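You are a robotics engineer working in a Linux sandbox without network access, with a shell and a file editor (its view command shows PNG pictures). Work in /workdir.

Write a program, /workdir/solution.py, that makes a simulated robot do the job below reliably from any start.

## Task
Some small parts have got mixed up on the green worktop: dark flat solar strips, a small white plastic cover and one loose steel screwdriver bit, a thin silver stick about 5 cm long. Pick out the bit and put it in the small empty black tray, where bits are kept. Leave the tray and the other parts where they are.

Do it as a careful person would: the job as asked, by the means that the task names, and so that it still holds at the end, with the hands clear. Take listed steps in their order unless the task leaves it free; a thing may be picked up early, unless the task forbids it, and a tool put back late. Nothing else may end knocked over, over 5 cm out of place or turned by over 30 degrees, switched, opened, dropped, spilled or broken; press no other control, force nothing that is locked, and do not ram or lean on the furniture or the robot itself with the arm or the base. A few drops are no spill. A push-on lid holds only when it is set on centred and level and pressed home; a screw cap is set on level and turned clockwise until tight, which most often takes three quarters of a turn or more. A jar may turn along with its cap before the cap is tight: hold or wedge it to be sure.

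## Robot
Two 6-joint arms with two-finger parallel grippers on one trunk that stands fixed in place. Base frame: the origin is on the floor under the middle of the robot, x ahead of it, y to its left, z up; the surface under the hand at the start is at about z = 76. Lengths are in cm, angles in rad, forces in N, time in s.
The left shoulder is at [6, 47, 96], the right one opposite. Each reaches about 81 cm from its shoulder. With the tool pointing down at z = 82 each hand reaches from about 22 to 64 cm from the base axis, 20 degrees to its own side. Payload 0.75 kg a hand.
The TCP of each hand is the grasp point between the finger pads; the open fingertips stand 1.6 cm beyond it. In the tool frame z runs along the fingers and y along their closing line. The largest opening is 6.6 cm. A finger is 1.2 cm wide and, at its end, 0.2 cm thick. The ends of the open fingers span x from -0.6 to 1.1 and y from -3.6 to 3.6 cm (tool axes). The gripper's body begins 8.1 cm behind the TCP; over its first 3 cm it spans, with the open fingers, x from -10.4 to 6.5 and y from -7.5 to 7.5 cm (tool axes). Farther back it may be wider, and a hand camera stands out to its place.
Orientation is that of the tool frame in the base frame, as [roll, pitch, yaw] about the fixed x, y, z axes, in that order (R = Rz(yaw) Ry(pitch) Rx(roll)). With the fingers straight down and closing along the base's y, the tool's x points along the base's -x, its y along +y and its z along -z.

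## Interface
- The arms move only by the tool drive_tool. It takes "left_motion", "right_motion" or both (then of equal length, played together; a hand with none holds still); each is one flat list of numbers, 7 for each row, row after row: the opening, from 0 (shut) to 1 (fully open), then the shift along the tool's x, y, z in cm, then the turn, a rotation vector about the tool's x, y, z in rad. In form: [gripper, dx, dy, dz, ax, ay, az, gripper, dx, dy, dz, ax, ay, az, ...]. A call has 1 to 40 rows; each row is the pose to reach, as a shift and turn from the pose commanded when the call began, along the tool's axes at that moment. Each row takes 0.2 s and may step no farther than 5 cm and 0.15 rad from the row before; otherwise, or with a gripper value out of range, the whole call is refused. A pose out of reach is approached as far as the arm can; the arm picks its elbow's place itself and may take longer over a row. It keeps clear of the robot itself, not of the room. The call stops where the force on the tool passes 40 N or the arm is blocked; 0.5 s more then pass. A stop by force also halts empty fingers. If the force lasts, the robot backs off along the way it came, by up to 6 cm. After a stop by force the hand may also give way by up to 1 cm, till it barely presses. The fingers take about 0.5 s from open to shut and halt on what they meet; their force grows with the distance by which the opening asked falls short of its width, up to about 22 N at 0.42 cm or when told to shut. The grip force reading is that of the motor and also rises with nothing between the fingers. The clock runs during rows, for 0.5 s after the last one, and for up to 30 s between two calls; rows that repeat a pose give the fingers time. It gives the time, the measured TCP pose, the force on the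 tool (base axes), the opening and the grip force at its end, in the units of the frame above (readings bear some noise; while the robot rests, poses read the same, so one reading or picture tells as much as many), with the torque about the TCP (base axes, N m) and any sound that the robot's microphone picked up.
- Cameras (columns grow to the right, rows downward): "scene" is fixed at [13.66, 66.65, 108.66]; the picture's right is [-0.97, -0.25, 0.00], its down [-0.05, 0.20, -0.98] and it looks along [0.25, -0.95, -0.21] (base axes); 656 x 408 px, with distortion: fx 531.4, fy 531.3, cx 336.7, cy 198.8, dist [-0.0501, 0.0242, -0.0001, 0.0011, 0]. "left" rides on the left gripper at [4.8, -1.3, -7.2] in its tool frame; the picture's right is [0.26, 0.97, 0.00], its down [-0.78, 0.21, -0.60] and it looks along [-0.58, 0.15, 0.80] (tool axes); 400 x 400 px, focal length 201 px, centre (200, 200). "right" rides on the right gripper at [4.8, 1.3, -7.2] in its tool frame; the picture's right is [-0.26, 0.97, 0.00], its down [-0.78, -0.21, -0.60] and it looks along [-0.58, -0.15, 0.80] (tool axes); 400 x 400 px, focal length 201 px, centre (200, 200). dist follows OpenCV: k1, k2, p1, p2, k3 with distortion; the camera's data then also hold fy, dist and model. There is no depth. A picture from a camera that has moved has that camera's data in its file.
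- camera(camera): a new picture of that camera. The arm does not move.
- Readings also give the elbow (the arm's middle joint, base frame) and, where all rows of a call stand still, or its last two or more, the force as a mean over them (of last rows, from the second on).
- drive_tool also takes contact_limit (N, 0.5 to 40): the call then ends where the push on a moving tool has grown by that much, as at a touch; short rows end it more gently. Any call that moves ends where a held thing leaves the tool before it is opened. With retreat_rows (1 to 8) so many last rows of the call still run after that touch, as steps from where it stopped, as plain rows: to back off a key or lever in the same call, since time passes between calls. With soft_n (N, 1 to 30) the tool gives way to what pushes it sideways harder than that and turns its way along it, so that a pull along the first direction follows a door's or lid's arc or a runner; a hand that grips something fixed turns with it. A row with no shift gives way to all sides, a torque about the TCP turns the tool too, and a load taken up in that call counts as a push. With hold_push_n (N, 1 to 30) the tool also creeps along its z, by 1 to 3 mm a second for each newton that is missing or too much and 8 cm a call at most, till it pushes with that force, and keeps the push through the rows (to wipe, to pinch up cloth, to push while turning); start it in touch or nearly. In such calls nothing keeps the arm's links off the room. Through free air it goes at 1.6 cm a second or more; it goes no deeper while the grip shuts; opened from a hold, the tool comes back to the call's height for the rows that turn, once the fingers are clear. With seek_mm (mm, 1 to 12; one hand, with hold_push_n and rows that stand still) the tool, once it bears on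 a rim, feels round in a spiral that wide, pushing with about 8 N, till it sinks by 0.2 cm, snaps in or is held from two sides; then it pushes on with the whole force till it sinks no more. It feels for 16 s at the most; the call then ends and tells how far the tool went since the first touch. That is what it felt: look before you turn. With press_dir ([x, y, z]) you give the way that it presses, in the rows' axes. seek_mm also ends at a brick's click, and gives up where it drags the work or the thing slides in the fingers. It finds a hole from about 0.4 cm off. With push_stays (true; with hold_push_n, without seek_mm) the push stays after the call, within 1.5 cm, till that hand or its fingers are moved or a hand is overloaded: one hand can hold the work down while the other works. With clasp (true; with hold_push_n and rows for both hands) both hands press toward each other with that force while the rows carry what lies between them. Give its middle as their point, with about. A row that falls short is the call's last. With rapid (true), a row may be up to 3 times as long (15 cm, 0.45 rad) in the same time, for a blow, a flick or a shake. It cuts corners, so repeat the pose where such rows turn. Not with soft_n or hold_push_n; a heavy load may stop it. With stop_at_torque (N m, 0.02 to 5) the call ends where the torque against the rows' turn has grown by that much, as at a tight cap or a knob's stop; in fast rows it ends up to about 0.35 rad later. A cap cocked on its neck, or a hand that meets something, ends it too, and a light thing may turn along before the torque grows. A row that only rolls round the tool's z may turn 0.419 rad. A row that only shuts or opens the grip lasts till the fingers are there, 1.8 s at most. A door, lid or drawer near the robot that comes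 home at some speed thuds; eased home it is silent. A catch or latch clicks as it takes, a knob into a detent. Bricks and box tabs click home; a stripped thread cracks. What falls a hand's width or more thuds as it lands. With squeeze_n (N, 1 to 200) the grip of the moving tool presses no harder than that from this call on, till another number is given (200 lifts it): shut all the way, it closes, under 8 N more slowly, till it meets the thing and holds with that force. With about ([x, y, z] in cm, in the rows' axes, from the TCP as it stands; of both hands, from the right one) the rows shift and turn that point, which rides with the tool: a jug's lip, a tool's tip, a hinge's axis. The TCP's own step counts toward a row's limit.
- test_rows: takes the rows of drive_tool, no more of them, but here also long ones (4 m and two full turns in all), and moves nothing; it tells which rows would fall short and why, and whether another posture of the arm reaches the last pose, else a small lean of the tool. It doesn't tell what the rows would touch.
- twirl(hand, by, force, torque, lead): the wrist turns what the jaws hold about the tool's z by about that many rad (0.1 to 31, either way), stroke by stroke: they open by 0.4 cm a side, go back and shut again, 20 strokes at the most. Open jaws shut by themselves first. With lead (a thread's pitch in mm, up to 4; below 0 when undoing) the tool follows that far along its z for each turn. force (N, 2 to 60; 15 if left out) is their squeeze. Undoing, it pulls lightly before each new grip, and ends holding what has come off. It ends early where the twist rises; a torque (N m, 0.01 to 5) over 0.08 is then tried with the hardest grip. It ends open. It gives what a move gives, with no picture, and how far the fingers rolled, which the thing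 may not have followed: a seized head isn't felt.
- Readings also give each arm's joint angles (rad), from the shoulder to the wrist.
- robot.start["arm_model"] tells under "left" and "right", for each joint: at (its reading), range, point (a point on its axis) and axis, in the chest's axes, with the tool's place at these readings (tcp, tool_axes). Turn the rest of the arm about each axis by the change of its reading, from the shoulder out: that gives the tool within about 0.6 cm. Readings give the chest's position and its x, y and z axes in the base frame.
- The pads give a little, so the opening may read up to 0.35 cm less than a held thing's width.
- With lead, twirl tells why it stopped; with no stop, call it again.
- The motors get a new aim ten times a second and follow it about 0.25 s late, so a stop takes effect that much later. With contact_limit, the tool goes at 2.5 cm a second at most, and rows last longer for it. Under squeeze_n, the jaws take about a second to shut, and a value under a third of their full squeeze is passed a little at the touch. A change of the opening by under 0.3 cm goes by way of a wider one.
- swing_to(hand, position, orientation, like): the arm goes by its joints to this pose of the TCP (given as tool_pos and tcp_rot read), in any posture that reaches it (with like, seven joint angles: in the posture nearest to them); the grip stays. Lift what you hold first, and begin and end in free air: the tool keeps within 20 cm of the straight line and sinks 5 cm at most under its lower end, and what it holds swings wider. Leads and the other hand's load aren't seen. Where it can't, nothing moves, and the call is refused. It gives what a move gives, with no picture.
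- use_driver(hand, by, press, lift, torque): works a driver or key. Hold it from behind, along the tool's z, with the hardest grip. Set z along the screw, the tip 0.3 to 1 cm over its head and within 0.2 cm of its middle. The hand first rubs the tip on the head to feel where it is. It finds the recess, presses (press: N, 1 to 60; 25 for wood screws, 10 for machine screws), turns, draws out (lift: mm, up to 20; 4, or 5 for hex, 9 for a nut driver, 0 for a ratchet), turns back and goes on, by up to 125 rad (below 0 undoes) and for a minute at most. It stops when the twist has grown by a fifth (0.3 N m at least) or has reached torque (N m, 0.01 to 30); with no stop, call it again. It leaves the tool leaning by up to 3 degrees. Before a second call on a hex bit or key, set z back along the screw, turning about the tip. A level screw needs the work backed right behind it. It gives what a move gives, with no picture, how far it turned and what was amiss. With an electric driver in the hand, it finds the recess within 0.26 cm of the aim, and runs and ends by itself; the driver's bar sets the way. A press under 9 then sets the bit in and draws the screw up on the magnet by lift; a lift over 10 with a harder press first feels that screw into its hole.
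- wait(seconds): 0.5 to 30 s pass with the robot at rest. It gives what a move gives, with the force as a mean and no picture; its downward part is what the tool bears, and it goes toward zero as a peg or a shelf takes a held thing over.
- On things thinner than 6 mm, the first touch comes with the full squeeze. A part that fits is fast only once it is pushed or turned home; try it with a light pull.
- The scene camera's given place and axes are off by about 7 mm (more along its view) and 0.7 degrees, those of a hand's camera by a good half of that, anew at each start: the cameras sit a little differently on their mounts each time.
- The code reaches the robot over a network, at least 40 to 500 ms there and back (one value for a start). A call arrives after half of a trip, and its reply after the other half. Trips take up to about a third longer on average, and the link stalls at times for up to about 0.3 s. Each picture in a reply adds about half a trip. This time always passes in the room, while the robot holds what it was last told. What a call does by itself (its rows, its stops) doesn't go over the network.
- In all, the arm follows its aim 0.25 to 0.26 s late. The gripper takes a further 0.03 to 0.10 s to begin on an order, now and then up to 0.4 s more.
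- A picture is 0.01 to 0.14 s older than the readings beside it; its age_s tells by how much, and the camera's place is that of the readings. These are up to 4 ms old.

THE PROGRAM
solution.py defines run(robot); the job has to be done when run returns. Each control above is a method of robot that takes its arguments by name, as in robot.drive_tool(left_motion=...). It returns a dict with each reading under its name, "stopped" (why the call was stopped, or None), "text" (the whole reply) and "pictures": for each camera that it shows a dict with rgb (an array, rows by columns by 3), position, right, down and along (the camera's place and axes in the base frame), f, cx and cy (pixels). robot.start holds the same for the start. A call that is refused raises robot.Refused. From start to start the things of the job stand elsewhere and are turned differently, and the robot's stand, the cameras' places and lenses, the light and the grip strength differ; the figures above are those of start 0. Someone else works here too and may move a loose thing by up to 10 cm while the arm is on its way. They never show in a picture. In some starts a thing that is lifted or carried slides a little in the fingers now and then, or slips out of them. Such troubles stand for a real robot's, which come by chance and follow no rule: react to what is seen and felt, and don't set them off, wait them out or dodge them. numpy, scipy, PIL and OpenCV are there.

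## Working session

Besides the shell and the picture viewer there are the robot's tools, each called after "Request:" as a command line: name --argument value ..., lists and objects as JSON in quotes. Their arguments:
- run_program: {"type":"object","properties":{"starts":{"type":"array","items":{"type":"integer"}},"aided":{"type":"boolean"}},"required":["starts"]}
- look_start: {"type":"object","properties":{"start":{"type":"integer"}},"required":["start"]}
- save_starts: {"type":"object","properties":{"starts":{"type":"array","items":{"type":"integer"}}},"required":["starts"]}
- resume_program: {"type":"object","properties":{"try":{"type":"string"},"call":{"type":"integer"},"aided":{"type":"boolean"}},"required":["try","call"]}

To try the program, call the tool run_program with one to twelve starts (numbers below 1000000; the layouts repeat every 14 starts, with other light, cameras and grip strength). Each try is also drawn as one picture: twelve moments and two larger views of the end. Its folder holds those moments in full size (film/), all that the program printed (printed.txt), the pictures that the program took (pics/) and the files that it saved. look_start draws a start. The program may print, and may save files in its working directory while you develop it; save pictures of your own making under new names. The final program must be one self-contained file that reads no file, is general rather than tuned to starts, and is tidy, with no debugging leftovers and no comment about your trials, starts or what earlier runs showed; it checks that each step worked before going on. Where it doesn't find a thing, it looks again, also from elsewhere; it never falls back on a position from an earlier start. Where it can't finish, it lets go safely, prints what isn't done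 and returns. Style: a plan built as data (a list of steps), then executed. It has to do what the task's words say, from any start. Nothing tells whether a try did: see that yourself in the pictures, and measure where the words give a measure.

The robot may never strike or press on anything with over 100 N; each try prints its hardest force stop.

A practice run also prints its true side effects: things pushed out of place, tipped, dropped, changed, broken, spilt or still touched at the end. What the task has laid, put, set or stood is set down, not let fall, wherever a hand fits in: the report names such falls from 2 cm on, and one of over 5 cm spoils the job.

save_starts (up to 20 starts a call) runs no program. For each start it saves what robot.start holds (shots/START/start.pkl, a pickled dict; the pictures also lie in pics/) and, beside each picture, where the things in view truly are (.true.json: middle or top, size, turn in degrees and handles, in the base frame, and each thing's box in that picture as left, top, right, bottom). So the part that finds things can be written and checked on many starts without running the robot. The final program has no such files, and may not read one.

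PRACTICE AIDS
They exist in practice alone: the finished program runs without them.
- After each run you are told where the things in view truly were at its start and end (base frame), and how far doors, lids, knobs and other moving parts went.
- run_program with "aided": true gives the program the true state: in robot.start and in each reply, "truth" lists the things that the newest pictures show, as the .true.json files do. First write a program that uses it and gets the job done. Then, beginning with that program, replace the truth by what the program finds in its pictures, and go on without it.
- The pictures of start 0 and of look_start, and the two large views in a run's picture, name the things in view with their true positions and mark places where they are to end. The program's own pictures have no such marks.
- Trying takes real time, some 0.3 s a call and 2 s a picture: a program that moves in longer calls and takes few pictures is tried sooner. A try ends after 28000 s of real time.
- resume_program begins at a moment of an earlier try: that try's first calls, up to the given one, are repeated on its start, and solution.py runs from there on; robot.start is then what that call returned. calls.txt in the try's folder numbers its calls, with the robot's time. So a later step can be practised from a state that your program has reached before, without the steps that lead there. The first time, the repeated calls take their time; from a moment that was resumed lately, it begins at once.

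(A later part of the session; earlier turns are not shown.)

View /workdir/pics/sheet.png

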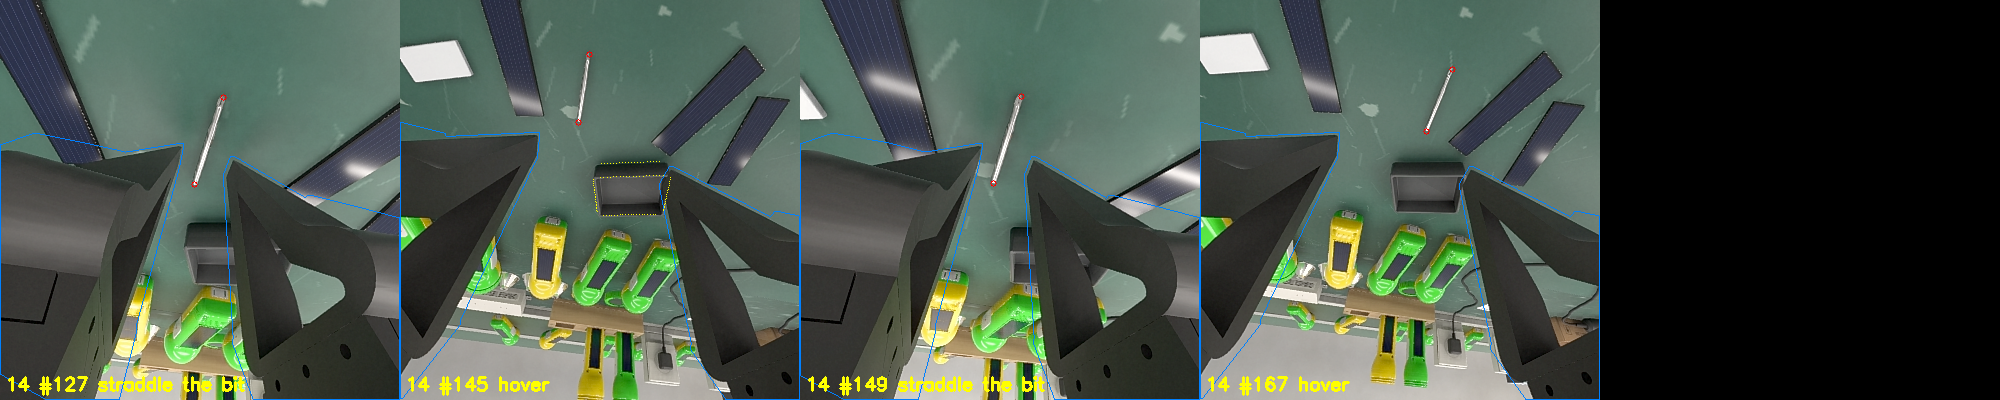

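```bash
cd /workdir && python - <<'E'
import pickle,numpy as np
for run in ['016_start1','016_start14','016_start16','016_start28','017_start14','017_start16','017_start28','017_start29']:
    L=pickle.load(open(f'runs/{run}/log.pkl','rb'));print(run);out=''
    for i,e in enumerate(L):
        r=e['r']
        if e['call']=='drive_tool' and 'side' in e and e['step'] in('grip','lift'):
            s=e['side'];m=np.array(e['kw'][s+'_motion']).reshape(-1,7)
            o=m[-1,0]*6.6
            if o<0.9: out+=f"[{e['step'][0]} o{o:.2f} w{r[s+'_grip_width']:.2f} f{r[s+'_grip_force']:.0f}{' STOP '+str(r['stopped'])[:60] if r['stopped'] else ''}] "
        if e['step']=='hover' and out: print('  ',out);out=''
    print('  ',out)
E
cat runs/016_start*/printed.txt
```

```text
016_start1
   [g o0.64 w0.70 f0] [g o0.31 w0.35 f1] [g o0.00 w0.22 f33] [l o0.00 w0.22 f33] [l o0.00 w0.22 f33] [l o0.00 w0.22 f33] [l o0.00 w0.22 f33] [l o0.00 w0.22 f33] [l o0.00 w0.22 f32] [l o0.00 w0.22 f33] [l o0.00 w0.22 f33] [l o0.00 w0.22 f33] [l o0.00 w0.22 f33] [l o0.00 w0.22 f34] [l o0.00 w0.22 f33] [l o0.00 w0.22 f33] [l o0.00 w0.22 f32] [l o0.00 w0.22 f33] [l o0.00 w0.22 f33] [l o0.00 w0.22 f34] 
   [g o0.64 w0.58 f0] [g o0.31 w0.32 f3] 
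   [g o0.64 w0.70 f0] [g o0.31 w0.32 f2] [g o0.00 w0.22 f34] [l o0.00 w0.22 f33] [l o0.00 w0.22 f33] [l o0.00 w0.22 f33] [l o0.00 w0.22 f33] [l o0.00 w0.22 f33] [l o0.00 w0.22 f33] [l o0.00 w0.22 f33] [l o0.00 w0.22 f33] [l o0.00 w0.22 f34] [l o0.00 w0.22 f33] [l o0.00 w0.22 f33] [l o0.00 w0.22 f33] [l o0.00 w0.22 f33] [l o0.00 w0.22 f33] [l o0.00 w0.22 f33] [l o0.00 w0.22 f32] [l o0.00 w0.22 f34] 
   [g o0.64 w0.58 f0] [g o0.31 w0.32 f3] [g o0.00 w0.22 f33] [l o0.00 w0.22 f33] [l o0.00 w0.22 f33] [l o0.00 w0.22 f33] [l o0.00 w0.22 f33] [l o0.00 w0.22 f33] [l o0.00 w0.22 f33] [l o0.00 w0.22 f33] [l o0.00 w0.22 f33] [l o0.00 w0.22 f33] [l o0.00 w0.22 f33] [l o0.00 w0.22 f34] [l o0.00 w0.22 f34] [l o0.00 w0.22 f33] [l o0.00 w0.22 f33] [l o0.00 w0.22 f33] [l o0.00 w0.22 f33] [l o0.00 w0.22 f33] 
   [g o0.64 w0.74 f0] [g o0.31 w0.32 f2] [g o0.00 w0.22 f33] [l o0.00 w0.22 f33] [l o0.00 w0.22 f33] [l o0.00 w0.22 f33] [l o0.00 w0.22 f33] [l o0.00 w0.22 f32] [l o0.00 w0.22 f32] [l o0.00 w0.22 f33] [l o0.00 w0.22 f34] [l o0.00 w0.22 f33] [l o0.00 w0.22 f34] [l o0.00 w0.22 f34] [l o0.00 w0.22 f33] [l o0.00 w0.22 f33] [l o0.00 w0.22 f33] [l o0.00 w0.22 f32] [l o0.00 w0.22 f33] [l o0.00 w0.22 f33] 
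   [g o0.64 w0.61 f0] [g o0.31 w0.38 f3] [g o0.00 w0.22 f33] [l o0.00 w0.22 f33] [l o0.00 w0.22 f33] [l o0.00 w0.22 f33] [l o0.00 w0.22 f33] [l o0.00 w0.22 f33] [l o0.00 w0.22 f32] [l o0.00 w0.22 f33] [l o0.00 w0.22 f33] [l o0.00 w0.22 f33] [l o0.00 w0.22 f33] [l o0.00 w0.22 f33] [l o0.00 w0.22 f33] [l o0.00 w0.22 f33] [l o0.00 w0.22 f32] [l o0.00 w0.22 f34] [l o0.00 w0.22 f33] [l o0.00 w0.22 f33] 
   [g o0.64 w0.61 f0] [g o0.31 w0.35 f4] [g o0.00 w0.35 f4] [l o0.00 w0.22 f34] [l o0.00 w0.22 f33] [l o0.00 w0.22 f33] [l o0.00 w0.22 f33] [l o0.00 w0.22 f33] [l o0.00 w0.22 f33] [l o0.00 w0.22 f33] [l o0.00 w0.22 f32] [l o0.00 w0.22 f33] [l o0.00 w0.22 f33] [l o0.00 w0.22 f33] [l o0.00 w0.22 f33] [l o0.00 w0.22 f33] [l o0.00 w0.22 f33] [l o0.00 w0.22 f33] [l o0.00 w0.22 f33] [l o0.00 w0.22 f33] 
   [g o0.64 w0.58 f0] [g o0.31 w0.35 f1] [g o0.00 w0.22 f34] [l o0.00 w0.22 f33] [l o0.00 w0.22 f33] [l o0.00 w0.22 f32] [l o0.00 w0.22 f33] [l o0.00 w0.22 f33] [l o0.00 w0.22 f33] [l o0.00 w0.22 f33] [l o0.00 w0.22 f33] [l o0.00 w0.22 f34] [l o0.00 w0.22 f33] [l o0.00 w0.22 f34] [l o0.00 w0.22 f32] [l o0.00 w0.22 f33] [l o0.00 w0.22 f33] [l o0.00 w0.22 f33] [l o0.00 w0.22 f32] [l o0.00 w0.22 f33] 
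   [g o0.64 w0.58 f0] [g o0.31 w0.32 f2] [g o0.00 w0.22 f33] [l o0.00 w0.22 f33] [l o0.00 w0.22 f33] [l o0.00 w0.22 f34] [l o0.00 w0.22 f33] [l o0.00 w0.22 f34] [l o0.00 w0.22 f33] [l o0.00 w0.22 f33] [l o0.00 w0.22 f33] [l o0.00 w0.22 f33] [l o0.00 w0.22 f33] [l o0.00 w0.22 f33] [l o0.00 w0.22 f33] [l o0.00 w0.22 f33] [l o0.00 w0.22 f33] [l o0.00 w0.22 f33] [l o0.00 w0.22 f33] [l o0.00 w0.22 f33] 
   [g o0.64 w0.64 f0] [g o0.31 w0.32 f4] [g o0.00 w0.32 f3] [l o0.00 w0.22 f33] [l o0.00 w0.22 f33] [l o0.00 w0.22 f33] [l o0.00 w0.22 f33] [l o0.00 w0.22 f33] [l o0.00 w0.22 f33] [l o0.00 w0.22 f33] [l o0.00 w0.22 f33] [l o0.00 w0.22 f33] [l o0.00 w0.22 f34] [l o0.00 w0.22 f33] [l o0.00 w0.22 f32] [l o0.00 w0.22 f32] [l o0.00 w0.22 f33] [l o0.00 w0.22 f33] [l o0.00 w0.22 f33] [l o0.00 w0.22 f33] 
   [g o0.64 w0.74 f0] [g o0.31 w0.35 f3] [g o0.00 w0.22 f34] [l o0.00 w0.22 f33] [l o0.00 w0.22 f33] [l o0.00 w0.22 f33] [l o0.00 w0.22 f33] [l o0.00 w0.22 f33] [l o0.00 w0.22 f34] [l o0.00 w0.22 f33] [l o0.00 w0.22 f33] [l o0.00 w0.22 f33] [l o0.00 w0.22 f33] [l o0.00 w0.22 f33] [l o0.00 w0.22 f33] [l o0.00 w0.22 f33] [l o0.00 w0.22 f33] [l o0.00 w0.22 f33] [l o0.00 w0.22 f33] [l o0.00 w0.22 f33] 
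   [g o0.64 w0.61 f0] [g o0.31 w0.35 f0] [g o0.00 w0.22 f33] [l o0.00 w0.22 f33] [l o0.00 w0.22 f33] [l o0.00 w0.22 f33] [l o0.00 w0.22 f33] [l o0.00 w0.22 f33] [l o0.00 w0.22 f33] [l o0.00 w0.22 f33] [l o0.00 w0.22 f33] [l o0.00 w0.22 f33] [l o0.00 w0.22 f33] [l o0.00 w0.22 f33] [l o0.00 w0.22 f33] [l o0.00 w0.22 f33] [l o0.00 w0.22 f33] [l o0.00 w0.22 f33] [l o0.00 w0.22 f32] [l o0.00 w0.22 f33] 
016_start14
   [g o0.64 w0.70 f0] [g o0.31 w0.34 f2] [g o0.00 w0.22 f33] [l o0.00 w0.22 f33] [l o0.00 w0.22 f33] [l o0.00 w0.22 f33] [l o0.00 w0.22 f33] [l o0.00 w0.22 f33] [l o0.00 w0.22 f33] [l o0.00 w0.22 f33] [l o0.00 w0.22 f33] [l o0.00 w0.22 f32] [l o0.00 w0.22 f33] [l o0.00 w0.22 f32] [l o0.00 w0.22 f33] [l o0.00 w0.22 f32] [l o0.00 w0.22 f32] [l o0.00 w0.22 f33] [l o0.00 w0.22 f33] [l o0.00 w0.22 f33] 
   [g o0.64 w0.62 f1] [g o0.31 w0.39 f0] [g o0.00 w0.22 f32] [l o0.00 w0.22 f32] [l o0.00 w0.22 f33] [l o0.00 w0.22 f33] [l o0.00 w0.22 f33] [l o0.00 w0.22 f33] [l o0.00 w0.22 f33] [l o0.00 w0.22 f33] [l o0.00 w0.22 f33] [l o0.00 w0.22 f33] [l o0.00 w0.22 f33] [l o0.00 w0.22 f32] [l o0.00 w0.22 f33] [l o0.00 w0.22 f33] [l o0.00 w0.22 f33] [l o0.00 w0.22 f33] [l o0.00 w0.22 f33] [l o0.00 w0.22 f33] 
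   [g o0.64 w0.70 f1] [g o0.31 w0.34 f2] [g o0.00 w0.22 f33] [l o0.00 w0.22 f33] [l o0.00 w0.22 f33] [l o0.00 w0.22 f33] [l o0.00 w0.22 f33] [l o0.00 w0.22 f33] [l o0.00 w0.22 f33] [l o0.00 w0.22 f33] [l o0.00 w0.22 f33] [l o0.00 w0.22 f33] [l o0.00 w0.22 f33] [l o0.00 w0.22 f33] [l o0.00 w0.22 f33] [l o0.00 w0.22 f33] [l o0.00 w0.22 f33] [l o0.00 w0.22 f33] 
   [g o0.64 w0.67 f0] [g o0.31 w0.34 f0] [g o0.00 w0.22 f33] [l o0.00 w0.22 f33] [l o0.00 w0.22 f33] [l o0.00 w0.22 f33] [l o0.00 w0.22 f33] [l o0.00 w0.22 f33] [l o0.00 w0.22 f33] [l o0.00 w0.22 f33] [l o0.00 w0.22 f33] [l o0.00 w0.22 f33] [l o0.00 w0.22 f33] [l o0.00 w0.22 f33] [l o0.00 w0.22 f33] [l o0.00 w0.22 f33] [l o0.00 w0.22 f32] [l o0.00 w0.22 f33] 
   [g o0.64 w0.76 f1] [g o0.31 w0.34 f2] [g o0.00 w0.22 f32] [l o0.00 w0.22 f33] [l o0.00 w0.22 f33] [l o0.00 w0.22 f33] [l o0.00 w0.22 f33] [l o0.00 w0.22 f33] [l o0.00 w0.22 f33] [l o0.00 w0.22 f33] [l o0.00 w0.22 f33] [l o0.00 w0.22 f33] [l o0.00 w0.22 f33] [l o0.00 w0.22 f33] [l o0.00 w0.22 f33] [l o0.00 w0.22 f33] [l o0.00 w0.22 f33] [l o0.00 w0.22 f33] [l o0.00 w0.22 f34] 
   [g o0.64 w0.73 f2] [g o0.31 w0.31 f4] 
   [g o0.64 w0.67 f0] [g o0.31 w0.31 f3] [g o0.00 w0.22 f33] [l o0.00 w0.22 f33] [l o0.00 w0.22 f33] [l o0.00 w0.22 f34] [l o0.00 w0.22 f33] [l o0.00 w0.22 f33] [l o0.00 w0.22 f33] [l o0.00 w0.22 f33] [l o0.00 w0.22 f33] [l o0.00 w0.22 f32] [l o0.00 w0.22 f33] [l o0.00 w0.22 f33] [l o0.00 w0.22 f33] [l o0.00 w0.22 f32] [l o0.00 w0.22 f33] [l o0.00 w0.22 f33] [l o0.00 w0.22 f33] [l o0.00 w0.22 f33] [l o0.00 w0.22 f33] 
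   [g o0.64 w0.67 f0] [g o0.31 w0.34 f2] [g o0.00 w0.22 f33] [l o0.00 w0.22 f33] [l o0.00 w0.22 f33] [l o0.00 w0.22 f33] [l o0.00 w0.22 f33] [l o0.00 w0.22 f33] [l o0.00 w0.22 f33] [l o0.00 w0.22 f33] [l o0.00 w0.22 f33] [l o0.00 w0.22 f33] [l o0.00 w0.22 f33] [l o0.00 w0.22 f33] [l o0.00 w0.22 f33] [l o0.00 w0.22 f32] [l o0.00 w0.22 f33] [l o0.00 w0.22 f33] [l o0.00 w0.22 f33] [l o0.00 w0.22 f33] 
   [g o0.64 w0.70 f0] [g o0.31 w0.42 f1] [g o0.00 w0.22 f33] [l o0.00 w0.22 f33] [l o0.00 w0.22 f33] [l o0.00 w0.22 f33] [l o0.00 w0.22 f33] [l o0.00 w0.22 f33] [l o0.00 w0.22 f33] [l o0.00 w0.22 f33] [l o0.00 w0.22 f33] [l o0.00 w0.22 f33] [l o0.00 w0.22 f33] [l o0.00 w0.22 f33] [l o0.00 w0.22 f33] [l o0.00 w0.22 f33] [l o0.00 w0.22 f32] [l o0.00 w0.22 f33] [l o0.00 w0.22 f33] 
   [g o0.64 w0.64 f0] [g o0.31 w0.34 f2] [g o0.00 w0.22 f33] [l o0.00 w0.22 f33] [l o0.00 w0.22 f33] [l o0.00 w0.22 f33] [l o0.00 w0.22 f33] [l o0.00 w0.22 f33] [l o0.00 w0.22 f33] [l o0.00 w0.22 f33] [l o0.00 w0.22 f33] [l o0.00 w0.22 f33] [l o0.00 w0.22 f33] [l o0.00 w0.22 f33] [l o0.00 w0.22 f33] [l o0.00 w0.22 f33] [l o0.00 w0.22 f33] [l o0.00 w0.22 f33] [l o0.00 w0.22 f33] 
   [g o0.64 w0.62 f0] [g o0.31 w0.34 f2] [g o0.00 w0.22 f33] [l o0.00 w0.22 f33] [l o0.00 w0.22 f32] [l o0.00 w0.22 f33] [l o0.00 w0.22 f33] [l o0.00 w0.22 f33] [l o0.00 w0.22 f33] [l o0.00 w0.22 f33] [l o0.00 w0.22 f33] [l o0.00 w0.22 f33] [l o0.00 w0.22 f33] [l o0.00 w0.22 f34] [l o0.00 w0.22 f33] [l o0.00 w0.22 f33] [l o0.00 w0.22 f33] [l o0.00 w0.22 f33] [l o0.00 w0.22 f33] [l o0.00 w0.22 f33] 
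   [g o0.64 w0.70 f0] [g o0.31 w0.34 f1] [g o0.00 w0.22 f33] [l o0.00 w0.22 f33] [l o0.00 w0.22 f33] [l o0.00 w0.22 f33] [l o0.00 w0.22 f32] [l o0.00 w0.22 f33] [l o0.00 w0.22 f33] [l o0.00 w0.22 f33] [l o0.00 w0.22 f33] [l o0.00 w0.22 f33] [l o0.00 w0.22 f33] [l o0.00 w0.22 f33] [l o0.00 w0.22 f33] [l o0.00 w0.22 f33] [l o0.00 w0.22 f33] [l o0.00 w0.22 f34] [l o0.00 w0.22 f33] 
016_start16
   [g o0.64 w0.63 f0] [g o0.31 w0.34 f2] [g o0.00 w0.34 f3] [l o0.00 w0.36 f3] [l o0.00 w0.36 f3] [l o0.00 w0.36 f3] [l o0.00 w0.36 f2] [l o0.00 w0.36 f4] [l o0.00 w0.36 f3] [l o0.00 w0.36 f3] [l o0.00 w0.36 f2] [l o0.00 w0.36 f3] [l o0.00 w0.36 f3] [l o0.00 w0.36 f3] [l o0.00 w0.36 f3] [l o0.00 w0.36 f3] [l o0.00 w0.36 f3] [l o0.00 w0.36 f3] [l o0.00 w0.38 f3] [l o0.00 w0.36 f3] 
   [g o0.64 w0.70 f2] [g o0.31 w0.36 f3] [g o0.00 w0.36 f3] [l o0.00 w0.36 f3] [l o0.00 w0.36 f3] [l o0.00 w0.36 f3] [l o0.00 w0.36 f2] [l o0.00 w0.36 f3] [l o0.00 w0.36 f3] [l o0.00 w0.36 f3] [l o0.00 w0.36 f3] [l o0.00 w0.36 f3] [l o0.00 w0.36 f3] [l o0.00 w0.36 f3] [l o0.00 w0.36 f3] [l o0.00 w0.36 f3] [l o0.00 w0.36 f3] [l o0.00 w0.36 f3] [l o0.00 w0.36 f3] [l o0.00 w0.36 f3] 
   [g o0.64 w0.53 f0] [g o0.31 w0.36 f2] [g o0.00 w0.27 f25] [l o0.00 w0.27 f25] [l o0.00 w0.27 f25] [l o0.00 w0.27 f25] [l o0.00 w0.27 f25] [l o0.00 w0.27 f25] [l o0.00 w0.27 f25] [l o0.00 w0.27 f25] [l o0.00 w0.27 f24] [l o0.00 w0.27 f25] [l o0.00 w0.27 f24] [l o0.00 w0.27 f25] [l o0.00 w0.27 f25] [l o0.00 w0.27 f25] [l o0.00 w0.27 f25] [l o0.00 w0.27 f25] [l o0.00 w0.27 f25] 
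   [g o0.64 w0.78 f1] [g o0.31 w0.36 f2] [g o0.00 w0.27 f25] [l o0.00 w0.27 f25] [l o0.00 w0.27 f25] [l o0.00 w0.27 f25] [l o0.00 w0.27 f25] [l o0.00 w0.27 f25] [l o0.00 w0.27 f25] [l o0.00 w0.27 f25] [l o0.00 w0.27 f25] [l o0.00 w0.27 f25] [l o0.00 w0.27 f26] [l o0.00 w0.27 f25] [l o0.00 w0.27 f25] [l o0.00 w0.27 f25] [l o0.00 w0.27 f25] [l o0.00 w0.27 f25] [l o0.00 w0.27 f25] [l o0.00 w0.27 f25] 
   [g o0.64 w0.57 f0] [g o0.31 w0.34 f4] [g o0.00 w0.34 f3] [l o0.00 w0.32 f2] [l o0.00 w0.32 f3] [l o0.00 w0.32 f3] [l o0.00 w0.32 f3] [l o0.00 w0.32 f3] [l o0.00 w0.32 f3] [l o0.00 w0.32 f3] [l o0.00 w0.32 f2] [l o0.00 w0.32 f2] [l o0.00 w0.32 f3] [l o0.00 w0.32 f3] [l o0.00 w0.32 f3] [l o0.00 w0.32 f3] [l o0.00 w0.32 f3] [l o0.00 w0.32 f3] [l o0.00 w0.32 f2] [l o0.00 w0.32 f3] 
   [g o0.64 w0.72 f0] [g o0.31 w0.34 f0] [g o0.00 w0.25 f25] [l o0.00 w0.25 f25] [l o0.00 w0.25 f25] [l o0.00 w0.25 f24] [l o0.00 w0.25 f26] [l o0.00 w0.25 f24] [l o0.00 w0.25 f25] [l o0.00 w0.25 f25] [l o0.00 w0.25 f25] [l o0.00 w0.25 f25] [l o0.00 w0.25 f25] [l o0.00 w0.25 f24] [l o0.00 w0.25 f24] [l o0.00 w0.25 f25] [l o0.00 w0.25 f25] [l o0.00 w0.25 f25] [l o0.00 w0.25 f25] 
   [g o0.64 w0.61 f0] [g o0.31 w0.38 f2] [g o0.00 w0.25 f25] [l o0.00 w0.25 f25] [l o0.00 w0.25 f25] [l o0.00 w0.25 f25] [l o0.00 w0.25 f25] [l o0.00 w0.25 f25] [l o0.00 w0.25 f25] [l o0.00 w0.25 f25] [l o0.00 w0.25 f25] [l o0.00 w0.25 f25] [l o0.00 w0.25 f25] [l o0.00 w0.25 f25] [l o0.00 w0.25 f25] [l o0.00 w0.25 f25] [l o0.00 w0.25 f25] [l o0.00 w0.25 f25] [l o0.00 w0.25 f25] 
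   [g o0.64 w0.70 f0] [g o0.31 w0.34 f0] [g o0.00 w0.25 f26] [l o0.00 w0.25 f25] [l o0.00 w0.25 f26] [l o0.00 w0.25 f24] [l o0.00 w0.25 f24] [l o0.00 w0.25 f25] [l o0.00 w0.25 f25] [l o0.00 w0.25 f26] [l o0.00 w0.25 f25] [l o0.00 w0.25 f25] [l o0.00 w0.25 f25] [l o0.00 w0.25 f25] [l o0.00 w0.25 f25] [l o0.00 w0.25 f25] [l o0.00 w0.25 f25] [l o0.00 w0.25 f25] [l o0.00 w0.25 f25] [l o0.00 w0.25 f25] 
   [g o0.64 w0.63 f0] [g o0.31 w0.32 f1] [g o0.00 w0.25 f25] [l o0.00 w0.25 f25] [l o0.00 w0.25 f25] [l o0.00 w0.25 f24] [l o0.00 w0.25 f25] [l o0.00 w0.25 f25] [l o0.00 w0.25 f25] [l o0.00 w0.25 f26] [l o0.00 w0.25 f25] [l o0.00 w0.25 f25] [l o0.00 w0.25 f25] [l o0.00 w0.25 f25] [l o0.00 w0.25 f25] [l o0.00 w0.25 f25] [l o0.00 w0.25 f25] [l o0.00 w0.25 f25] [l o0.00 w0.25 f25] 
   [g o0.64 w0.57 f0] [g o0.31 w0.36 f2] [g o0.00 w0.27 f24] [l o0.00 w0.27 f25] [l o0.00 w0.27 f25] [l o0.00 w0.27 f25] [l o0.00 w0.27 f25] [l o0.00 w0.27 f25] [l o0.00 w0.27 f25] [l o0.00 w0.27 f25] [l o0.00 w0.27 f25] [l o0.00 w0.27 f25] [l o0.00 w0.27 f25] [l o0.00 w0.27 f25] [l o0.00 w0.27 f25] [l o0.00 w0.27 f25] [l o0.00 w0.27 f25] [l o0.00 w0.27 f25] [l o0.00 w0.27 f24] 
   [g o0.64 w0.68 f0] [g o0.31 w0.34 f1] [g o0.00 w0.25 f26] [l o0.00 w0.25 f25] [l o0.00 w0.25 f25] [l o0.00 w0.25 f25] [l o0.00 w0.25 f25] [l o0.00 w0.25 f25] [l o0.00 w0.25 f25] [l o0.00 w0.25 f25] [l o0.00 w0.25 f25] [l o0.00 w0.25 f25] [l o0.00 w0.25 f25] [l o0.00 w0.25 f25] [l o0.00 w0.25 f25] [l o0.00 w0.25 f25] [l o0.00 w0.25 f25] [l o0.00 w0.25 f25] [l o0.00 w0.25 f26] 
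   [g o0.64 w0.70 f0] [g o0.31 w0.36 f2] [g o0.00 w0.27 f25] [l o0.00 w0.27 f25] [l o0.00 w0.27 f25] [l o0.00 w0.27 f25] [l o0.00 w0.27 f25] [l o0.00 w0.27 f25] [l o0.00 w0.27 f25] [l o0.00 w0.27 f25] [l o0.00 w0.27 f25] [l o0.00 w0.27 f25] [l o0.00 w0.27 f25] [l o0.00 w0.27 f25] [l o0.00 w0.27 f25] [l o0.00 w0.27 f25] [l o0.00 w0.27 f25] [l o0.00 w0.27 f24] [l o0.00 w0.27 f25] [l o0.00 w0.27 f25] 
016_start28
   [g o0.64 w0.70 f0] [g o0.31 w0.35 f2] [g o0.00 w0.35 f2] [l o0.00 w0.35 f2] [l o0.00 w0.35 f2] [l o0.00 w0.35 f2] [l o0.00 w0.35 f2] [l o0.00 w0.35 f2] [l o0.00 w0.35 f3] [l o0.00 w0.35 f2] [l o0.00 w0.35 f2] [l o0.00 w0.35 f2] [l o0.00 w0.35 f3] [l o0.00 w0.35 f2] [l o0.00 w0.35 f3] [l o0.00 w0.35 f2] [l o0.00 w0.35 f2] [l o0.00 w0.35 f2] [l o0.00 w0.35 f3] [l o0.00 w0.26 f22] 
   [g o0.64 w0.67 f0] [g o0.31 w0.35 f3] [g o0.00 w0.35 f3] [l o0.00 w0.35 f3] [l o0.00 w0.35 f3] [l o0.00 w0.35 f2] [l o0.00 w0.35 f2] [l o0.00 w0.35 f2] [l o0.00 w0.35 f2] [l o0.00 w0.35 f2] [l o0.00 w0.35 f3] [l o0.00 w0.35 f3] [l o0.00 w0.35 f2] [l o0.00 w0.35 f2] [l o0.00 w0.35 f2] [l o0.00 w0.35 f2] [l o0.00 w0.35 f2] [l o0.00 w0.38 f3] [l o0.00 w0.35 f3] 
   [g o0.64 w0.67 f0] [g o0.31 w0.38 f2] [g o0.00 w0.26 f22] [l o0.00 w0.26 f21] [l o0.00 w0.26 f22] [l o0.00 w0.26 f22] [l o0.00 w0.26 f22] [l o0.00 w0.26 f22] [l o0.00 w0.26 f22] [l o0.00 w0.26 f21] [l o0.00 w0.26 f22] [l o0.00 w0.26 f22] [l o0.00 w0.26 f22] [l o0.00 w0.26 f22] [l o0.00 w0.26 f21] [l o0.00 w0.26 f23] [l o0.00 w0.26 f22] [l o0.00 w0.26 f22] [l o0.00 w0.26 f22] [l o0.00 w0.26 f22] 
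   [g o0.64 w0.61 f1] [g o0.31 w0.38 f1] [g o0.00 w0.26 f22] [l o0.00 w0.26 f21] [l o0.00 w0.26 f22] [l o0.00 w0.26 f22] [l o0.00 w0.26 f22] [l o0.00 w0.26 f21] [l o0.00 w0.26 f22] [l o0.00 w0.26 f22] [l o0.00 w0.26 f21] [l o0.00 w0.26 f22] [l o0.00 w0.26 f22] [l o0.00 w0.26 f22] [l o0.00 w0.26 f23] [l o0.00 w0.26 f22] [l o0.00 w0.26 f22] [l o0.00 w0.26 f22] [l o0.00 w0.26 f22] [l o0.00 w0.26 f22] 
< truncated lines 45-64 >
...0.74 w0.73 f2] [g o0.42 w0.45 f3] [g o0.00 w0.22 f33] [l o0.00 w0.22 f33] [l o0.00 w0.22 f34] [l o0.00 w0.22 f33] [l o0.00 w0.22 f34] [l o0.00 w0.22 f33] [l o0.00 w0.22 f32] [l o0.00 w0.22 f33] [l o0.00 w0.22 f33] [l o0.00 w0.22 f33] [l o0.00 w0.22 f33] [l o0.00 w0.22 f33] [l o0.00 w0.22 f33] [l o0.00 w0.22 f33] [l o0.00 w0.22 f33] [l o0.00 w0.22 f33] [l o0.00 w0.22 f33] 
017_start16
   [g o0.74 w0.95 f1] [g o0.42 w0.47 f0] [g o0.00 w0.25 f25] [l o0.00 w0.25 f25] [l o0.00 w0.25 f25] [l o0.00 w0.25 f25] [l o0.00 w0.25 f25] [l o0.00 w0.25 f25] [l o0.00 w0.25 f25] [l o0.00 w0.25 f25] [l o0.00 w0.25 f25] [l o0.00 w0.25 f25] [l o0.00 w0.25 f25] [l o0.00 w0.25 f25] [l o0.00 w0.25 f25] [l o0.00 w0.25 f25] [l o0.00 w0.25 f24] [l o0.00 w0.25 f25] [l o0.00 w0.25 f25] 
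   [g o0.74 w0.72 f0] [g o0.42 w0.44 f0] [g o0.00 w0.27 f25] [l o0.00 w0.27 f25] [l o0.00 w0.27 f25] [l o0.00 w0.27 f25] [l o0.00 w0.27 f26] [l o0.00 w0.27 f25] [l o0.00 w0.27 f25] [l o0.00 w0.27 f25] [l o0.00 w0.27 f25] [l o0.00 w0.27 f25] [l o0.00 w0.27 f25] [l o0.00 w0.27 f24] [l o0.00 w0.27 f25] [l o0.00 w0.27 f25] [l o0.00 w0.27 f25] [l o0.00 w0.27 f25] [l o0.00 w0.27 f25] 
   [g o0.74 w0.67 f0] [g o0.42 w0.47 f0] [g o0.00 w0.25 f25] [l o0.00 w0.25 f25] [l o0.00 w0.25 f25] [l o0.00 w0.25 f25] [l o0.00 w0.25 f25] [l o0.00 w0.25 f25] [l o0.00 w0.25 f26] [l o0.00 w0.25 f25] [l o0.00 w0.25 f25] [l o0.00 w0.25 f26] [l o0.00 w0.25 f25] [l o0.00 w0.25 f26] [l o0.00 w0.25 f24] [l o0.00 w0.25 f25] [l o0.00 w0.25 f25] [l o0.00 w0.25 f25] [l o0.00 w0.25 f26] 
   [g o0.74 w0.70 f1] [g o0.42 w0.53 f0] [g o0.00 w0.27 f24] [l o0.00 w0.27 f25] [l o0.00 w0.27 f25] [l o0.00 w0.27 f25] [l o0.00 w0.27 f26] [l o0.00 w0.27 f25] [l o0.00 w0.27 f25] [l o0.00 w0.27 f25] [l o0.00 w0.27 f25] [l o0.00 w0.27 f25] [l o0.00 w0.27 f25] [l o0.00 w0.27 f26] [l o0.00 w0.27 f25] [l o0.00 w0.27 f25] [l o0.00 w0.27 f25] [l o0.00 w0.25 f25] [l o0.00 w0.25 f25] [l o0.00 w0.25 f25] 
   [g o0.74 w0.67 f1] [g o0.42 w0.38 f1] [g o0.00 w0.27 f25] [l o0.00 w0.27 f25] [l o0.00 w0.27 f25] [l o0.00 w0.27 f24] [l o0.00 w0.27 f25] [l o0.00 w0.27 f25] [l o0.00 w0.27 f25] [l o0.00 w0.27 f25] [l o0.00 w0.27 f25] [l o0.00 w0.27 f24] [l o0.00 w0.27 f25] [l o0.00 w0.27 f25] [l o0.00 w0.27 f24] [l o0.00 w0.27 f25] [l o0.00 w0.27 f25] [l o0.00 w0.27 f25] [l o0.00 w0.27 f26] 
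   [g o0.74 w0.99 f2] [g o0.42 w0.40 f0] [g o0.00 w0.25 f25] [l o0.00 w0.25 f24] [l o0.00 w0.25 f25] [l o0.00 w0.25 f25] [l o0.00 w0.25 f25] [l o0.00 w0.25 f25] [l o0.00 w0.25 f24] [l o0.00 w0.25 f25] [l o0.00 w0.25 f25] [l o0.00 w0.25 f25] [l o0.00 w0.25 f25] [l o0.00 w0.25 f25] [l o0.00 w0.25 f25] [l o0.00 w0.25 f25] [l o0.00 w0.25 f25] [l o0.00 w0.25 f25] [l o0.00 w0.25 f25] [l o0.00 w0.25 f25] 
   [g o0.74 w0.67 f0] [g o0.42 w0.40 f0] [g o0.00 w0.25 f24] [l o0.00 w0.25 f25] [l o0.00 w0.25 f25] [l o0.00 w0.25 f24] [l o0.00 w0.25 f26] [l o0.00 w0.25 f25] [l o0.00 w0.25 f25] [l o0.00 w0.25 f25] [l o0.00 w0.25 f25] [l o0.00 w0.25 f25] [l o0.00 w0.25 f25] [l o0.00 w0.25 f25] [l o0.00 w0.25 f25] [l o0.00 w0.25 f26] [l o0.00 w0.25 f25] [l o0.00 w0.25 f25] [l o0.00 w0.25 f25] 
   [g o0.74 w0.67 f1] [g o0.42 w0.36 f0] [g o0.00 w0.25 f25] [l o0.00 w0.25 f25] [l o0.00 w0.25 f25] [l o0.00 w0.25 f25] [l o0.00 w0.25 f25] [l o0.00 w0.25 f25] [l o0.00 w0.25 f25] [l o0.00 w0.25 f24] [l o0.00 w0.25 f25] [l o0.00 w0.25 f25] [l o0.00 w0.25 f25] [l o0.00 w0.25 f24] [l o0.00 w0.25 f25] [l o0.00 w0.25 f25] [l o0.00 w0.25 f25] [l o0.00 w0.25 f25] [l o0.00 w0.25 f25] [l o0.00 w0.25 f25] 
   [g o0.74 w0.65 f0] [g o0.42 w0.44 f1] [g o0.00 w0.25 f25] [l o0.00 w0.25 f25] [l o0.00 w0.25 f25] [l o0.00 w0.25 f25] [l o0.00 w0.25 f25] [l o0.00 w0.25 f25] [l o0.00 w0.25 f25] [l o0.00 w0.25 f25] [l o0.00 w0.25 f24] [l o0.00 w0.25 f25] [l o0.00 w0.25 f26] [l o0.00 w0.25 f26] [l o0.00 w0.25 f25] [l o0.00 w0.25 f25] [l o0.00 w0.25 f25] [l o0.00 w0.25 f26] [l o0.00 w0.25 f26] 
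   [g o0.74 w0.80 f0] [g o0.42 w0.46 f0] [g o0.00 w0.25 f25] [l o0.00 w0.25 f25] [l o0.00 w0.25 f25] [l o0.00 w0.25 f26] [l o0.00 w0.25 f25] [l o0.00 w0.25 f25] [l o0.00 w0.25 f25] [l o0.00 w0.25 f25] [l o0.00 w0.25 f25] [l o0.00 w0.25 f25] [l o0.00 w0.25 f25] [l o0.00 w0.25 f25] [l o0.00 w0.25 f25] [l o0.00 w0.25 f24] [l o0.00 w0.25 f25] [l o0.00 w0.25 f25] [l o0.00 w0.25 f25] [l o0.00 w0.25 f25] 
   [g o0.74 w0.84 f1] [g o0.42 w0.36 f0] [g o0.00 w0.25 f25] [l o0.00 w0.25 f25] [l o0.00 w0.25 f25] [l o0.00 w0.25 f25] [l o0.00 w0.25 f25] [l o0.00 w0.25 f25] [l o0.00 w0.25 f25] [l o0.00 w0.25 f25] [l o0.00 w0.25 f25] [l o0.00 w0.25 f25] [l o0.00 w0.25 f25] [l o0.00 w0.25 f25] [l o0.00 w0.25 f25] [l o0.00 w0.25 f24] [l o0.00 w0.25 f25] [l o0.00 w0.25 f25] [l o0.00 w0.25 f25] 
   [g o0.74 w0.67 f0] [g o0.42 w0.40 f0] [g o0.00 w0.25 f25] [l o0.00 w0.25 f25] [l o0.00 w0.25 f25] [l o0.00 w0.25 f25] [l o0.00 w0.25 f25] [l o0.00 w0.25 f25] [l o0.00 w0.25 f25] [l o0.00 w0.25 f25] [l o0.00 w0.25 f25] [l o0.00 w0.25 f25] [l o0.00 w0.25 f25] [l o0.00 w0.25 f25] [l o0.00 w0.25 f25] [l o0.00 w0.25 f25] [l o0.00 w0.25 f25] [l o0.00 w0.25 f25] [l o0.00 w0.25 f25] [l o0.00 w0.25 f25] 
017_start28
   [g o0.74 w0.80 f1] [g o0.42 w0.51 f0] [g o0.00 w0.26 f22] [l o0.00 w0.26 f22] [l o0.00 w0.26 f22] [l o0.00 w0.26 f22] [l o0.00 w0.26 f22] [l o0.00 w0.26 f21] [l o0.00 w0.26 f22] [l o0.00 w0.26 f22] [l o0.00 w0.26 f22] [l o0.00 w0.26 f22] [l o0.00 w0.26 f22] [l o0.00 w0.26 f22] [l o0.00 w0.26 f22] [l o0.00 w0.26 f22] [l o0.00 w0.26 f22] [l o0.00 w0.26 f22] [l o0.00 w0.26 f22] [l o0.00 w0.26 f22] 
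   [g o0.74 w0.80 f0] [g o0.42 w0.35 f0] [g o0.00 w0.26 f22] [l o0.00 w0.26 f22] [l o0.00 w0.26 f22] [l o0.00 w0.26 f22] [l o0.00 w0.26 f22] [l o0.00 w0.26 f22] [l o0.00 w0.26 f23] [l o0.00 w0.26 f22] [l o0.00 w0.26 f22] [l o0.00 w0.26 f22] [l o0.00 w0.26 f22] [l o0.00 w0.26 f22] [l o0.00 w0.26 f22] [l o0.00 w0.26 f22] [l o0.00 w0.26 f22] [l o0.00 w0.26 f22] [l o0.00 w0.26 f21] 
   [g o0.74 w0.74 f2] [g o0.42 w0.45 f2] [g o0.00 w0.26 f21] [l o0.00 w0.26 f22] [l o0.00 w0.26 f22] [l o0.00 w0.26 f22] [l o0.00 w0.26 f22] [l o0.00 w0.26 f22] [l o0.00 w0.26 f22] [l o0.00 w0.26 f22] [l o0.00 w0.26 f21] [l o0.00 w0.26 f22] [l o0.00 w0.26 f22] [l o0.00 w0.26 f22] [l o0.00 w0.26 f22] [l o0.00 w0.26 f22] [l o0.00 w0.26 f22] [l o0.00 w0.26 f22] [l o0.00 w0.26 f22] [l o0.00 w0.26 f22] 
   [g o0.74 w0.90 f2] [g o0.42 w0.48 f0] [g o0.00 w0.26 f22] [l o0.00 w0.26 f22] [l o0.00 w0.26 f22] [l o0.00 w0.26 f22] [l o0.00 w0.26 f22] [l o0.00 w0.26 f22] [l o0.00 w0.26 f22] [l o0.00 w0.26 f22] [l o0.00 w0.26 f22] [l o0.00 w0.26 f22] [l o0.00 w0.26 f22] [l o0.00 w0.26 f22] [l o0.00 w0.26 f22] [l o0.00 w0.26 f22] [l o0.00 w0.26 f22] [l o0.00 w0.26 f22] [l o0.00 w0.26 f21] 
   [g o0.74 w0.80 f0] [g o0.42 w0.42 f0] [g o0.00 w0.26 f22] [l o0.00 w0.26 f22] [l o0.00 w0.26 f22] [l o0.00 w0.26 f21] [l o0.00 w0.26 f22] [l o0.00 w0.26 f22] [l o0.00 w0.26 f22] [l o0.00 w0.26 f22] [l o0.00 w0.26 f22] [l o0.00 w0.26 f22] [l o0.00 w0.26 f22] [l o0.00 w0.26 f23] [l o0.00 w0.26 f21] [l o0.00 w0.26 f22] [l o0.00 w0.26 f23] [l o0.00 w0.26 f22] [l o0.00 w0.26 f22] [l o0.00 w0.26 f23] 
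   [g o0.74 w0.80 f2] [g o0.42 w0.58 f3] [g o0.00 w0.26 f22] [l o0.00 w0.26 f22] [l o0.00 w0.26 f22] [l o0.00 w0.26 f22] [l o0.00 w0.26 f22] [l o0.00 w0.26 f22] [l o0.00 w0.26 f22] [l o0.00 w0.26 f22] [l o0.00 w0.26 f22] [l o0.00 w0.26 f22] [l o0.00 w0.26 f22] [l o0.00 w0.26 f21] [l o0.00 w0.26 f22] [l o0.00 w0.26 f22] [l o0.00 w0.26 f22] [l o0.00 w0.26 f22] [l o0.00 w0.26 f22] 
   [g o0.74 w0.83 f0] [g o0.42 w0.35 f0] [g o0.00 w0.26 f23] [l o0.00 w0.26 f22] [l o0.00 w0.26 f22] [l o0.00 w0.26 f22] [l o0.00 w0.26 f22] [l o0.00 w0.26 f22] [l o0.00 w0.26 f22] [l o0.00 w0.26 f22] [l o0.00 w0.26 f22] [l o0.00 w0.26 f22] [l o0.00 w0.26 f22] [l o0.00 w0.26 f22] [l o0.00 w0.26 f22] [l o0.00 w0.26 f22] [l o0.00 w0.26 f22] [l o0.00 w0.26 f22] [l o0.00 w0.26 f22] [l o0.00 w0.26 f22] 
   [g o0.74 w0.80 f0] [g o0.42 w0.38 f0] [g o0.00 w0.26 f22] [l o0.00 w0.26 f22] [l o0.00 w0.26 f22] [l o0.00 w0.26 f22] [l o0.00 w0.26 f21] [l o0.00 w0.26 f22] [l o0.00 w0.26 f22] [l o0.00 w0.26 f22] [l o0.00 w0.26 f22] [l o0.00 w0.26 f22] [l o0.00 w0.26 f22] [l o0.00 w0.26 f22] [l o0.00 w0.26 f22] [l o0.00 w0.26 f23] [l o0.00 w0.26 f22] [l o0.00 w0.26 f22] [l o0.00 w0.26 f22] [l o0.00 w0.26 f22] 
   [g o0.74 w0.64 f0] [g o0.42 w0.38 f1] [g o0.00 w0.26 f22] [l o0.00 w0.26 f22] [l o0.00 w0.26 f22] [l o0.00 w0.26 f22] [l o0.00 w0.26 f22] [l o0.00 w0.26 f22] [l o0.00 w0.26 f21] [l o0.00 w0.26 f22] [l o0.00 w0.26 f22] [l o0.00 w0.26 f22] [l o0.00 w0.26 f22] [l o0.00 w0.26 f22] [l o0.00 w0.26 f22] [l o0.00 w0.26 f22] [l o0.00 w0.26 f22] [l o0.00 w0.26 f22] [l o0.00 w0.26 f22] [l o0.00 w0.26 f22] 
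   [g o0.74 w0.90 f3] [g o0.42 w0.58 f4] [g o0.00 w0.26 f22] [l o0.00 w0.26 f22] [l o0.00 w0.26 f21] [l o0.00 w0.26 f22] [l o0.00 w0.26 f22] [l o0.00 w0.26 f21] [l o0.00 w0.26 f22] [l o0.00 w0.26 f22] [l o0.00 w0.26 f22] [l o0.00 w0.26 f22] [l o0.00 w0.26 f22] [l o0.00 w0.26 f22] [l o0.00 w0.26 f22] [l o0.00 w0.26 f22] [l o0.00 w0.26 f22] [l o0.00 w0.26 f22] [l o0.00 w0.26 f22] 
   [g o0.74 w0.90 f2] [g o0.42 w0.45 f0] [g o0.00 w0.26 f22] [l o0.00 w0.26 f22] [l o0.00 w0.26 f22] [l o0.00 w0.26 f22] [l o0.00 w0.26 f22] [l o0.00 w0.26 f22] [l o0.00 w0.26 f22] [l o0.00 w0.26 f22] [l o0.00 w0.26 f22] [l o0.00 w0.26 f22] [l o0.00 w0.26 f22] [l o0.00 w0.26 f22] [l o0.00 w0.26 f22] [l o0.00 w0.26 f22] [l o0.00 w0.26 f22] [l o0.00 w0.26 f22] [l o0.00 w0.26 f22] [l o0.00 w0.26 f22] 
   [g o0.74 w0.86 f1] [g o0.42 w0.51 f0] [g o0.00 w0.26 f22] [l o0.00 w0.26 f22] [l o0.00 w0.26 f22] [l o0.00 w0.26 f22] [l o0.00 w0.26 f22] [l o0.00 w0.26 f22] [l o0.00 w0.26 f22] [l o0.00 w0.26 f22] [l o0.00 w0.26 f22] [l o0.00 w0.26 f22] [l o0.00 w0.26 f22] [l o0.00 w0.26 f22] [l o0.00 w0.26 f22] [l o0.00 w0.26 f22] [l o0.00 w0.26 f22] [l o0.00 w0.26 f22] [l o0.00 w0.26 f22] [l o0.00 w0.26 f22] 
017_start29
   [g o0.74 w0.87 f1] [g o0.42 w0.60 f4] [g o0.00 w0.27 f22] [l o0.00 w0.27 f22] [l o0.00 w0.27 f22] [l o0.00 w0.27 f22] [l o0.00 w0.27 f22] [l o0.00 w0.27 f22] [l o0.00 w0.27 f22] [l o0.00 w0.27 f22] [l o0.00 w0.27 f22] [l o0.00 w0.27 f22] [l o0.00 w0.27 f22] [l o0.00 w0.27 f22] [l o0.00 w0.27 f22] [l o0.00 w0.27 f22] [l o0.00 w0.27 f22] [l o0.00 w0.27 f22] [l o0.00 w0.27 f22] [l o0.00 w0.27 f22] 
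   [g o0.74 w0.96 f3] [g o0.42 w0.36 f0] [g o0.00 w0.24 f22] [l o0.00 w0.24 f22] [l o0.00 w0.24 f22] [l o0.00 w0.24 f22] [l o0.00 w0.24 f22] [l o0.00 w0.24 f22] [l o0.00 w0.24 f22] [l o0.00 w0.24 f22] [l o0.00 w0.24 f22] [l o0.00 w0.24 f22] [l o0.00 w0.24 f22] [l o0.00 w0.24 f22] [l o0.00 w0.24 f22] [l o0.00 w0.24 f22] [l o0.00 w0.24 f23] [l o0.00 w0.24 f22] [l o0.00 w0.24 f21] [l o0.00 w0.24 f22] 
   [g o0.74 w0.75 f0] [g o0.42 w0.39 f0] [g o0.00 w0.24 f22] [l o0.00 w0.24 f22] [l o0.00 w0.24 f22] [l o0.00 w0.24 f22] [l o0.00 w0.24 f22] [l o0.00 w0.24 f22] [l o0.00 w0.24 f22] [l o0.00 w0.24 f22] [l o0.00 w0.24 f22] [l o0.00 w0.24 f22] [l o0.00 w0.24 f22] [l o0.00 w0.24 f22] [l o0.00 w0.24 f22] [l o0.00 w0.24 f22] [l o0.00 w0.24 f22] [l o0.00 w0.24 f22] [l o0.00 w0.24 f22] [l o0.00 w0.24 f22] 
   [g o0.74 w0.72 f0] [g o0.42 w0.42 f0] [g o0.00 w0.27 f22] [l o0.00 w0.27 f22] [l o0.00 w0.27 f22] [l o0.00 w0.27 f22] [l o0.00 w0.27 f22] [l o0.00 w0.27 f22] [l o0.00 w0.27 f22] [l o0.00 w0.27 f22] [l o0.00 w0.27 f22] [l o0.00 w0.27 f22] [l o0.00 w0.27 f22] [l o0.00 w0.27 f22] [l o0.00 w0.27 f22] [l o0.00 w0.27 f22] [l o0.00 w0.27 f22] [l o0.00 w0.27 f22] [l o0.00 w0.27 f22] [l o0.00 w0.27 f22] 
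   [g o0.74 w0.72 f0] [g o0.42 w0.45 f0] [g o0.00 w0.27 f21] [l o0.00 w0.27 f22] [l o0.00 w0.27 f22] [l o0.00 w0.27 f22] [l o0.00 w0.27 f22] [l o0.00 w0.27 f22] [l o0.00 w0.27 f22] [l o0.00 w0.27 f22] [l o0.00 w0.27 f22] [l o0.00 w0.27 f22] [l o0.00 w0.27 f22] [l o0.00 w0.27 f22] [l o0.00 w0.27 f22] [l o0.00 w0.27 f22] [l o0.00 w0.27 f22] [l o0.00 w0.27 f22] [l o0.00 w0.27 f22] [l o0.00 w0.27 f23] 
   [g o0.74 w0.87 f1] [g o0.42 w0.51 f0] [g o0.00 w0.24 f22] [l o0.00 w0.24 f22] [l o0.00 w0.24 f22] [l o0.00 w0.24 f22] [l o0.00 w0.24 f22] [l o0.00 w0.24 f21] [l o0.00 w0.24 f22] [l o0.00 w0.24 f22] [l o0.00 w0.24 f22] [l o0.00 w0.24 f22] [l o0.00 w0.24 f22] [l o0.00 w0.24 f22] [l o0.00 w0.24 f22] [l o0.00 w0.24 f21] [l o0.00 w0.24 f22] [l o0.00 w0.24 f22] [l o0.00 w0.24 f22] [l o0.00 w0.24 f22] 
   [g o0.74 w0.66 f0] [g o0.42 w0.39 f1] [g o0.00 w0.24 f22] [l o0.00 w0.24 f22] [l o0.00 w0.24 f22] [l o0.00 w0.24 f22] [l o0.00 w0.24 f23] [l o0.00 w0.24 f22] [l o0.00 w0.24 f22] [l o0.00 w0.24 f22] [l o0.00 w0.24 f22] [l o0.00 w0.24 f22] [l o0.00 w0.24 f22] [l o0.00 w0.24 f22] [l o0.00 w0.24 f22] [l o0.00 w0.24 f22] [l o0.00 w0.24 f22] [l o0.00 w0.24 f22] [l o0.00 w0.24 f22] [l o0.00 w0.24 f22] 
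   [g o0.74 w0.96 f1] [g o0.42 w0.51 f0] [g o0.00 w0.27 f22] [l o0.00 w0.27 f22] [l o0.00 w0.27 f22] [l o0.00 w0.27 f22] [l o0.00 w0.27 f22] [l o0.00 w0.27 f22] [l o0.00 w0.27 f22] [l o0.00 w0.27 f22] [l o0.00 w0.27 f22] [l o0.00 w0.27 f22] [l o0.00 w0.27 f22] [l o0.00 w0.27 f22] [l o0.00 w0.27 f22] [l o0.00 w0.27 f22] [l o0.00 w0.27 f22] [l o0.00 w0.27 f22] [l o0.00 w0.27 f22] [l o0.00 w0.27 f22] 
   [g o0.74 w0.90 f3] [g o0.42 w0.36 f1] [g o0.00 w0.24 f22] [l o0.00 w0.24 f22] [l o0.00 w0.24 f22] [l o0.00 w0.24 f22] [l o0.00 w0.24 f22] [l o0.00 w0.24 f22] [l o0.00 w0.24 f22] [l o0.00 w0.24 f22] [l o0.00 w0.24 f23] [l o0.00 w0.24 f22] [l o0.00 w0.24 f22] [l o0.00 w0.24 f22] [l o0.00 w0.24 f22] [l o0.00 w0.24 f22] [l o0.00 w0.24 f22] [l o0.00 w0.24 f23] [l o0.00 w0.24 f22] [l o0.00 w0.24 f22] 
   [g o0.74 w0.81 f0] [g o0.42 w0.36 f0] [g o0.00 w0.24 f22] [l o0.00 w0.24 f22] [l o0.00 w0.24 f22] [l o0.00 w0.24 f22] [l o0.00 w0.24 f22] [l o0.00 w0.24 f22] [l o0.00 w0.24 f22] [l o0.00 w0.24 f22] [l o0.00 w0.24 f22] [l o0.00 w0.24 f22] [l o0.00 w0.24 f22] [l o0.00 w0.24 f22] [l o0.00 w0.24 f22] [l o0.00 w0.24 f21] [l o0.00 w0.24 f22] [l o0.00 w0.24 f22] [l o0.00 w0.24 f22] [l o0.00 w0.24 f22] 
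   [g o0.74 w0.81 f4] [g o0.42 w0.57 f1] [g o0.00 w0.27 f22] [l o0.00 w0.27 f22] [l o0.00 w0.27 f22] [l o0.00 w0.27 f21] [l o0.00 w0.27 f22] [l o0.00 w0.27 f22] [l o0.00 w0.27 f22] [l o0.00 w0.27 f22] [l o0.00 w0.27 f22] [l o0.00 w0.27 f22] [l o0.00 w0.27 f22] [l o0.00 w0.27 f22] [l o0.00 w0.27 f22] [l o0.00 w0.27 f22] [l o0.00 w0.27 f22] [l o0.00 w0.27 f22] [l o0.00 w0.27 f22] [l o0.00 w0.27 f22] 
   [g o0.74 w0.69 f0] [g o0.42 w0.42 f1] [g o0.00 w0.27 f22] [l o0.00 w0.27 f22] [l o0.00 w0.27 f22] [l o0.00 w0.27 f21] [l o0.00 w0.27 f22] [l o0.00 w0.27 f22] [l o0.00 w0.27 f22] [l o0.00 w0.27 f22] [l o0.00 w0.27 f22] [l o0.00 w0.27 f22] [l o0.00 w0.27 f22] [l o0.00 w0.27 f22] [l o0.00 w0.27 f22] [l o0.00 w0.27 f22] [l o0.00 w0.27 f22] [l o0.00 w0.27 f21] [l o0.00 w0.27 f22] [l o0.00 w0.27 f22] [l o0.00 w0.27 f22] 
1 grip stopped in row 4 (left hand): the held thing left the tool; the commanded pose is now the measured one
grips 11 of 12
5 grip stopped in row 4 (left hand): the held thing left the tool; the commanded pose is now the measured one
grips 11 of 12
grips 12 of 12
grips 12 of 12
```

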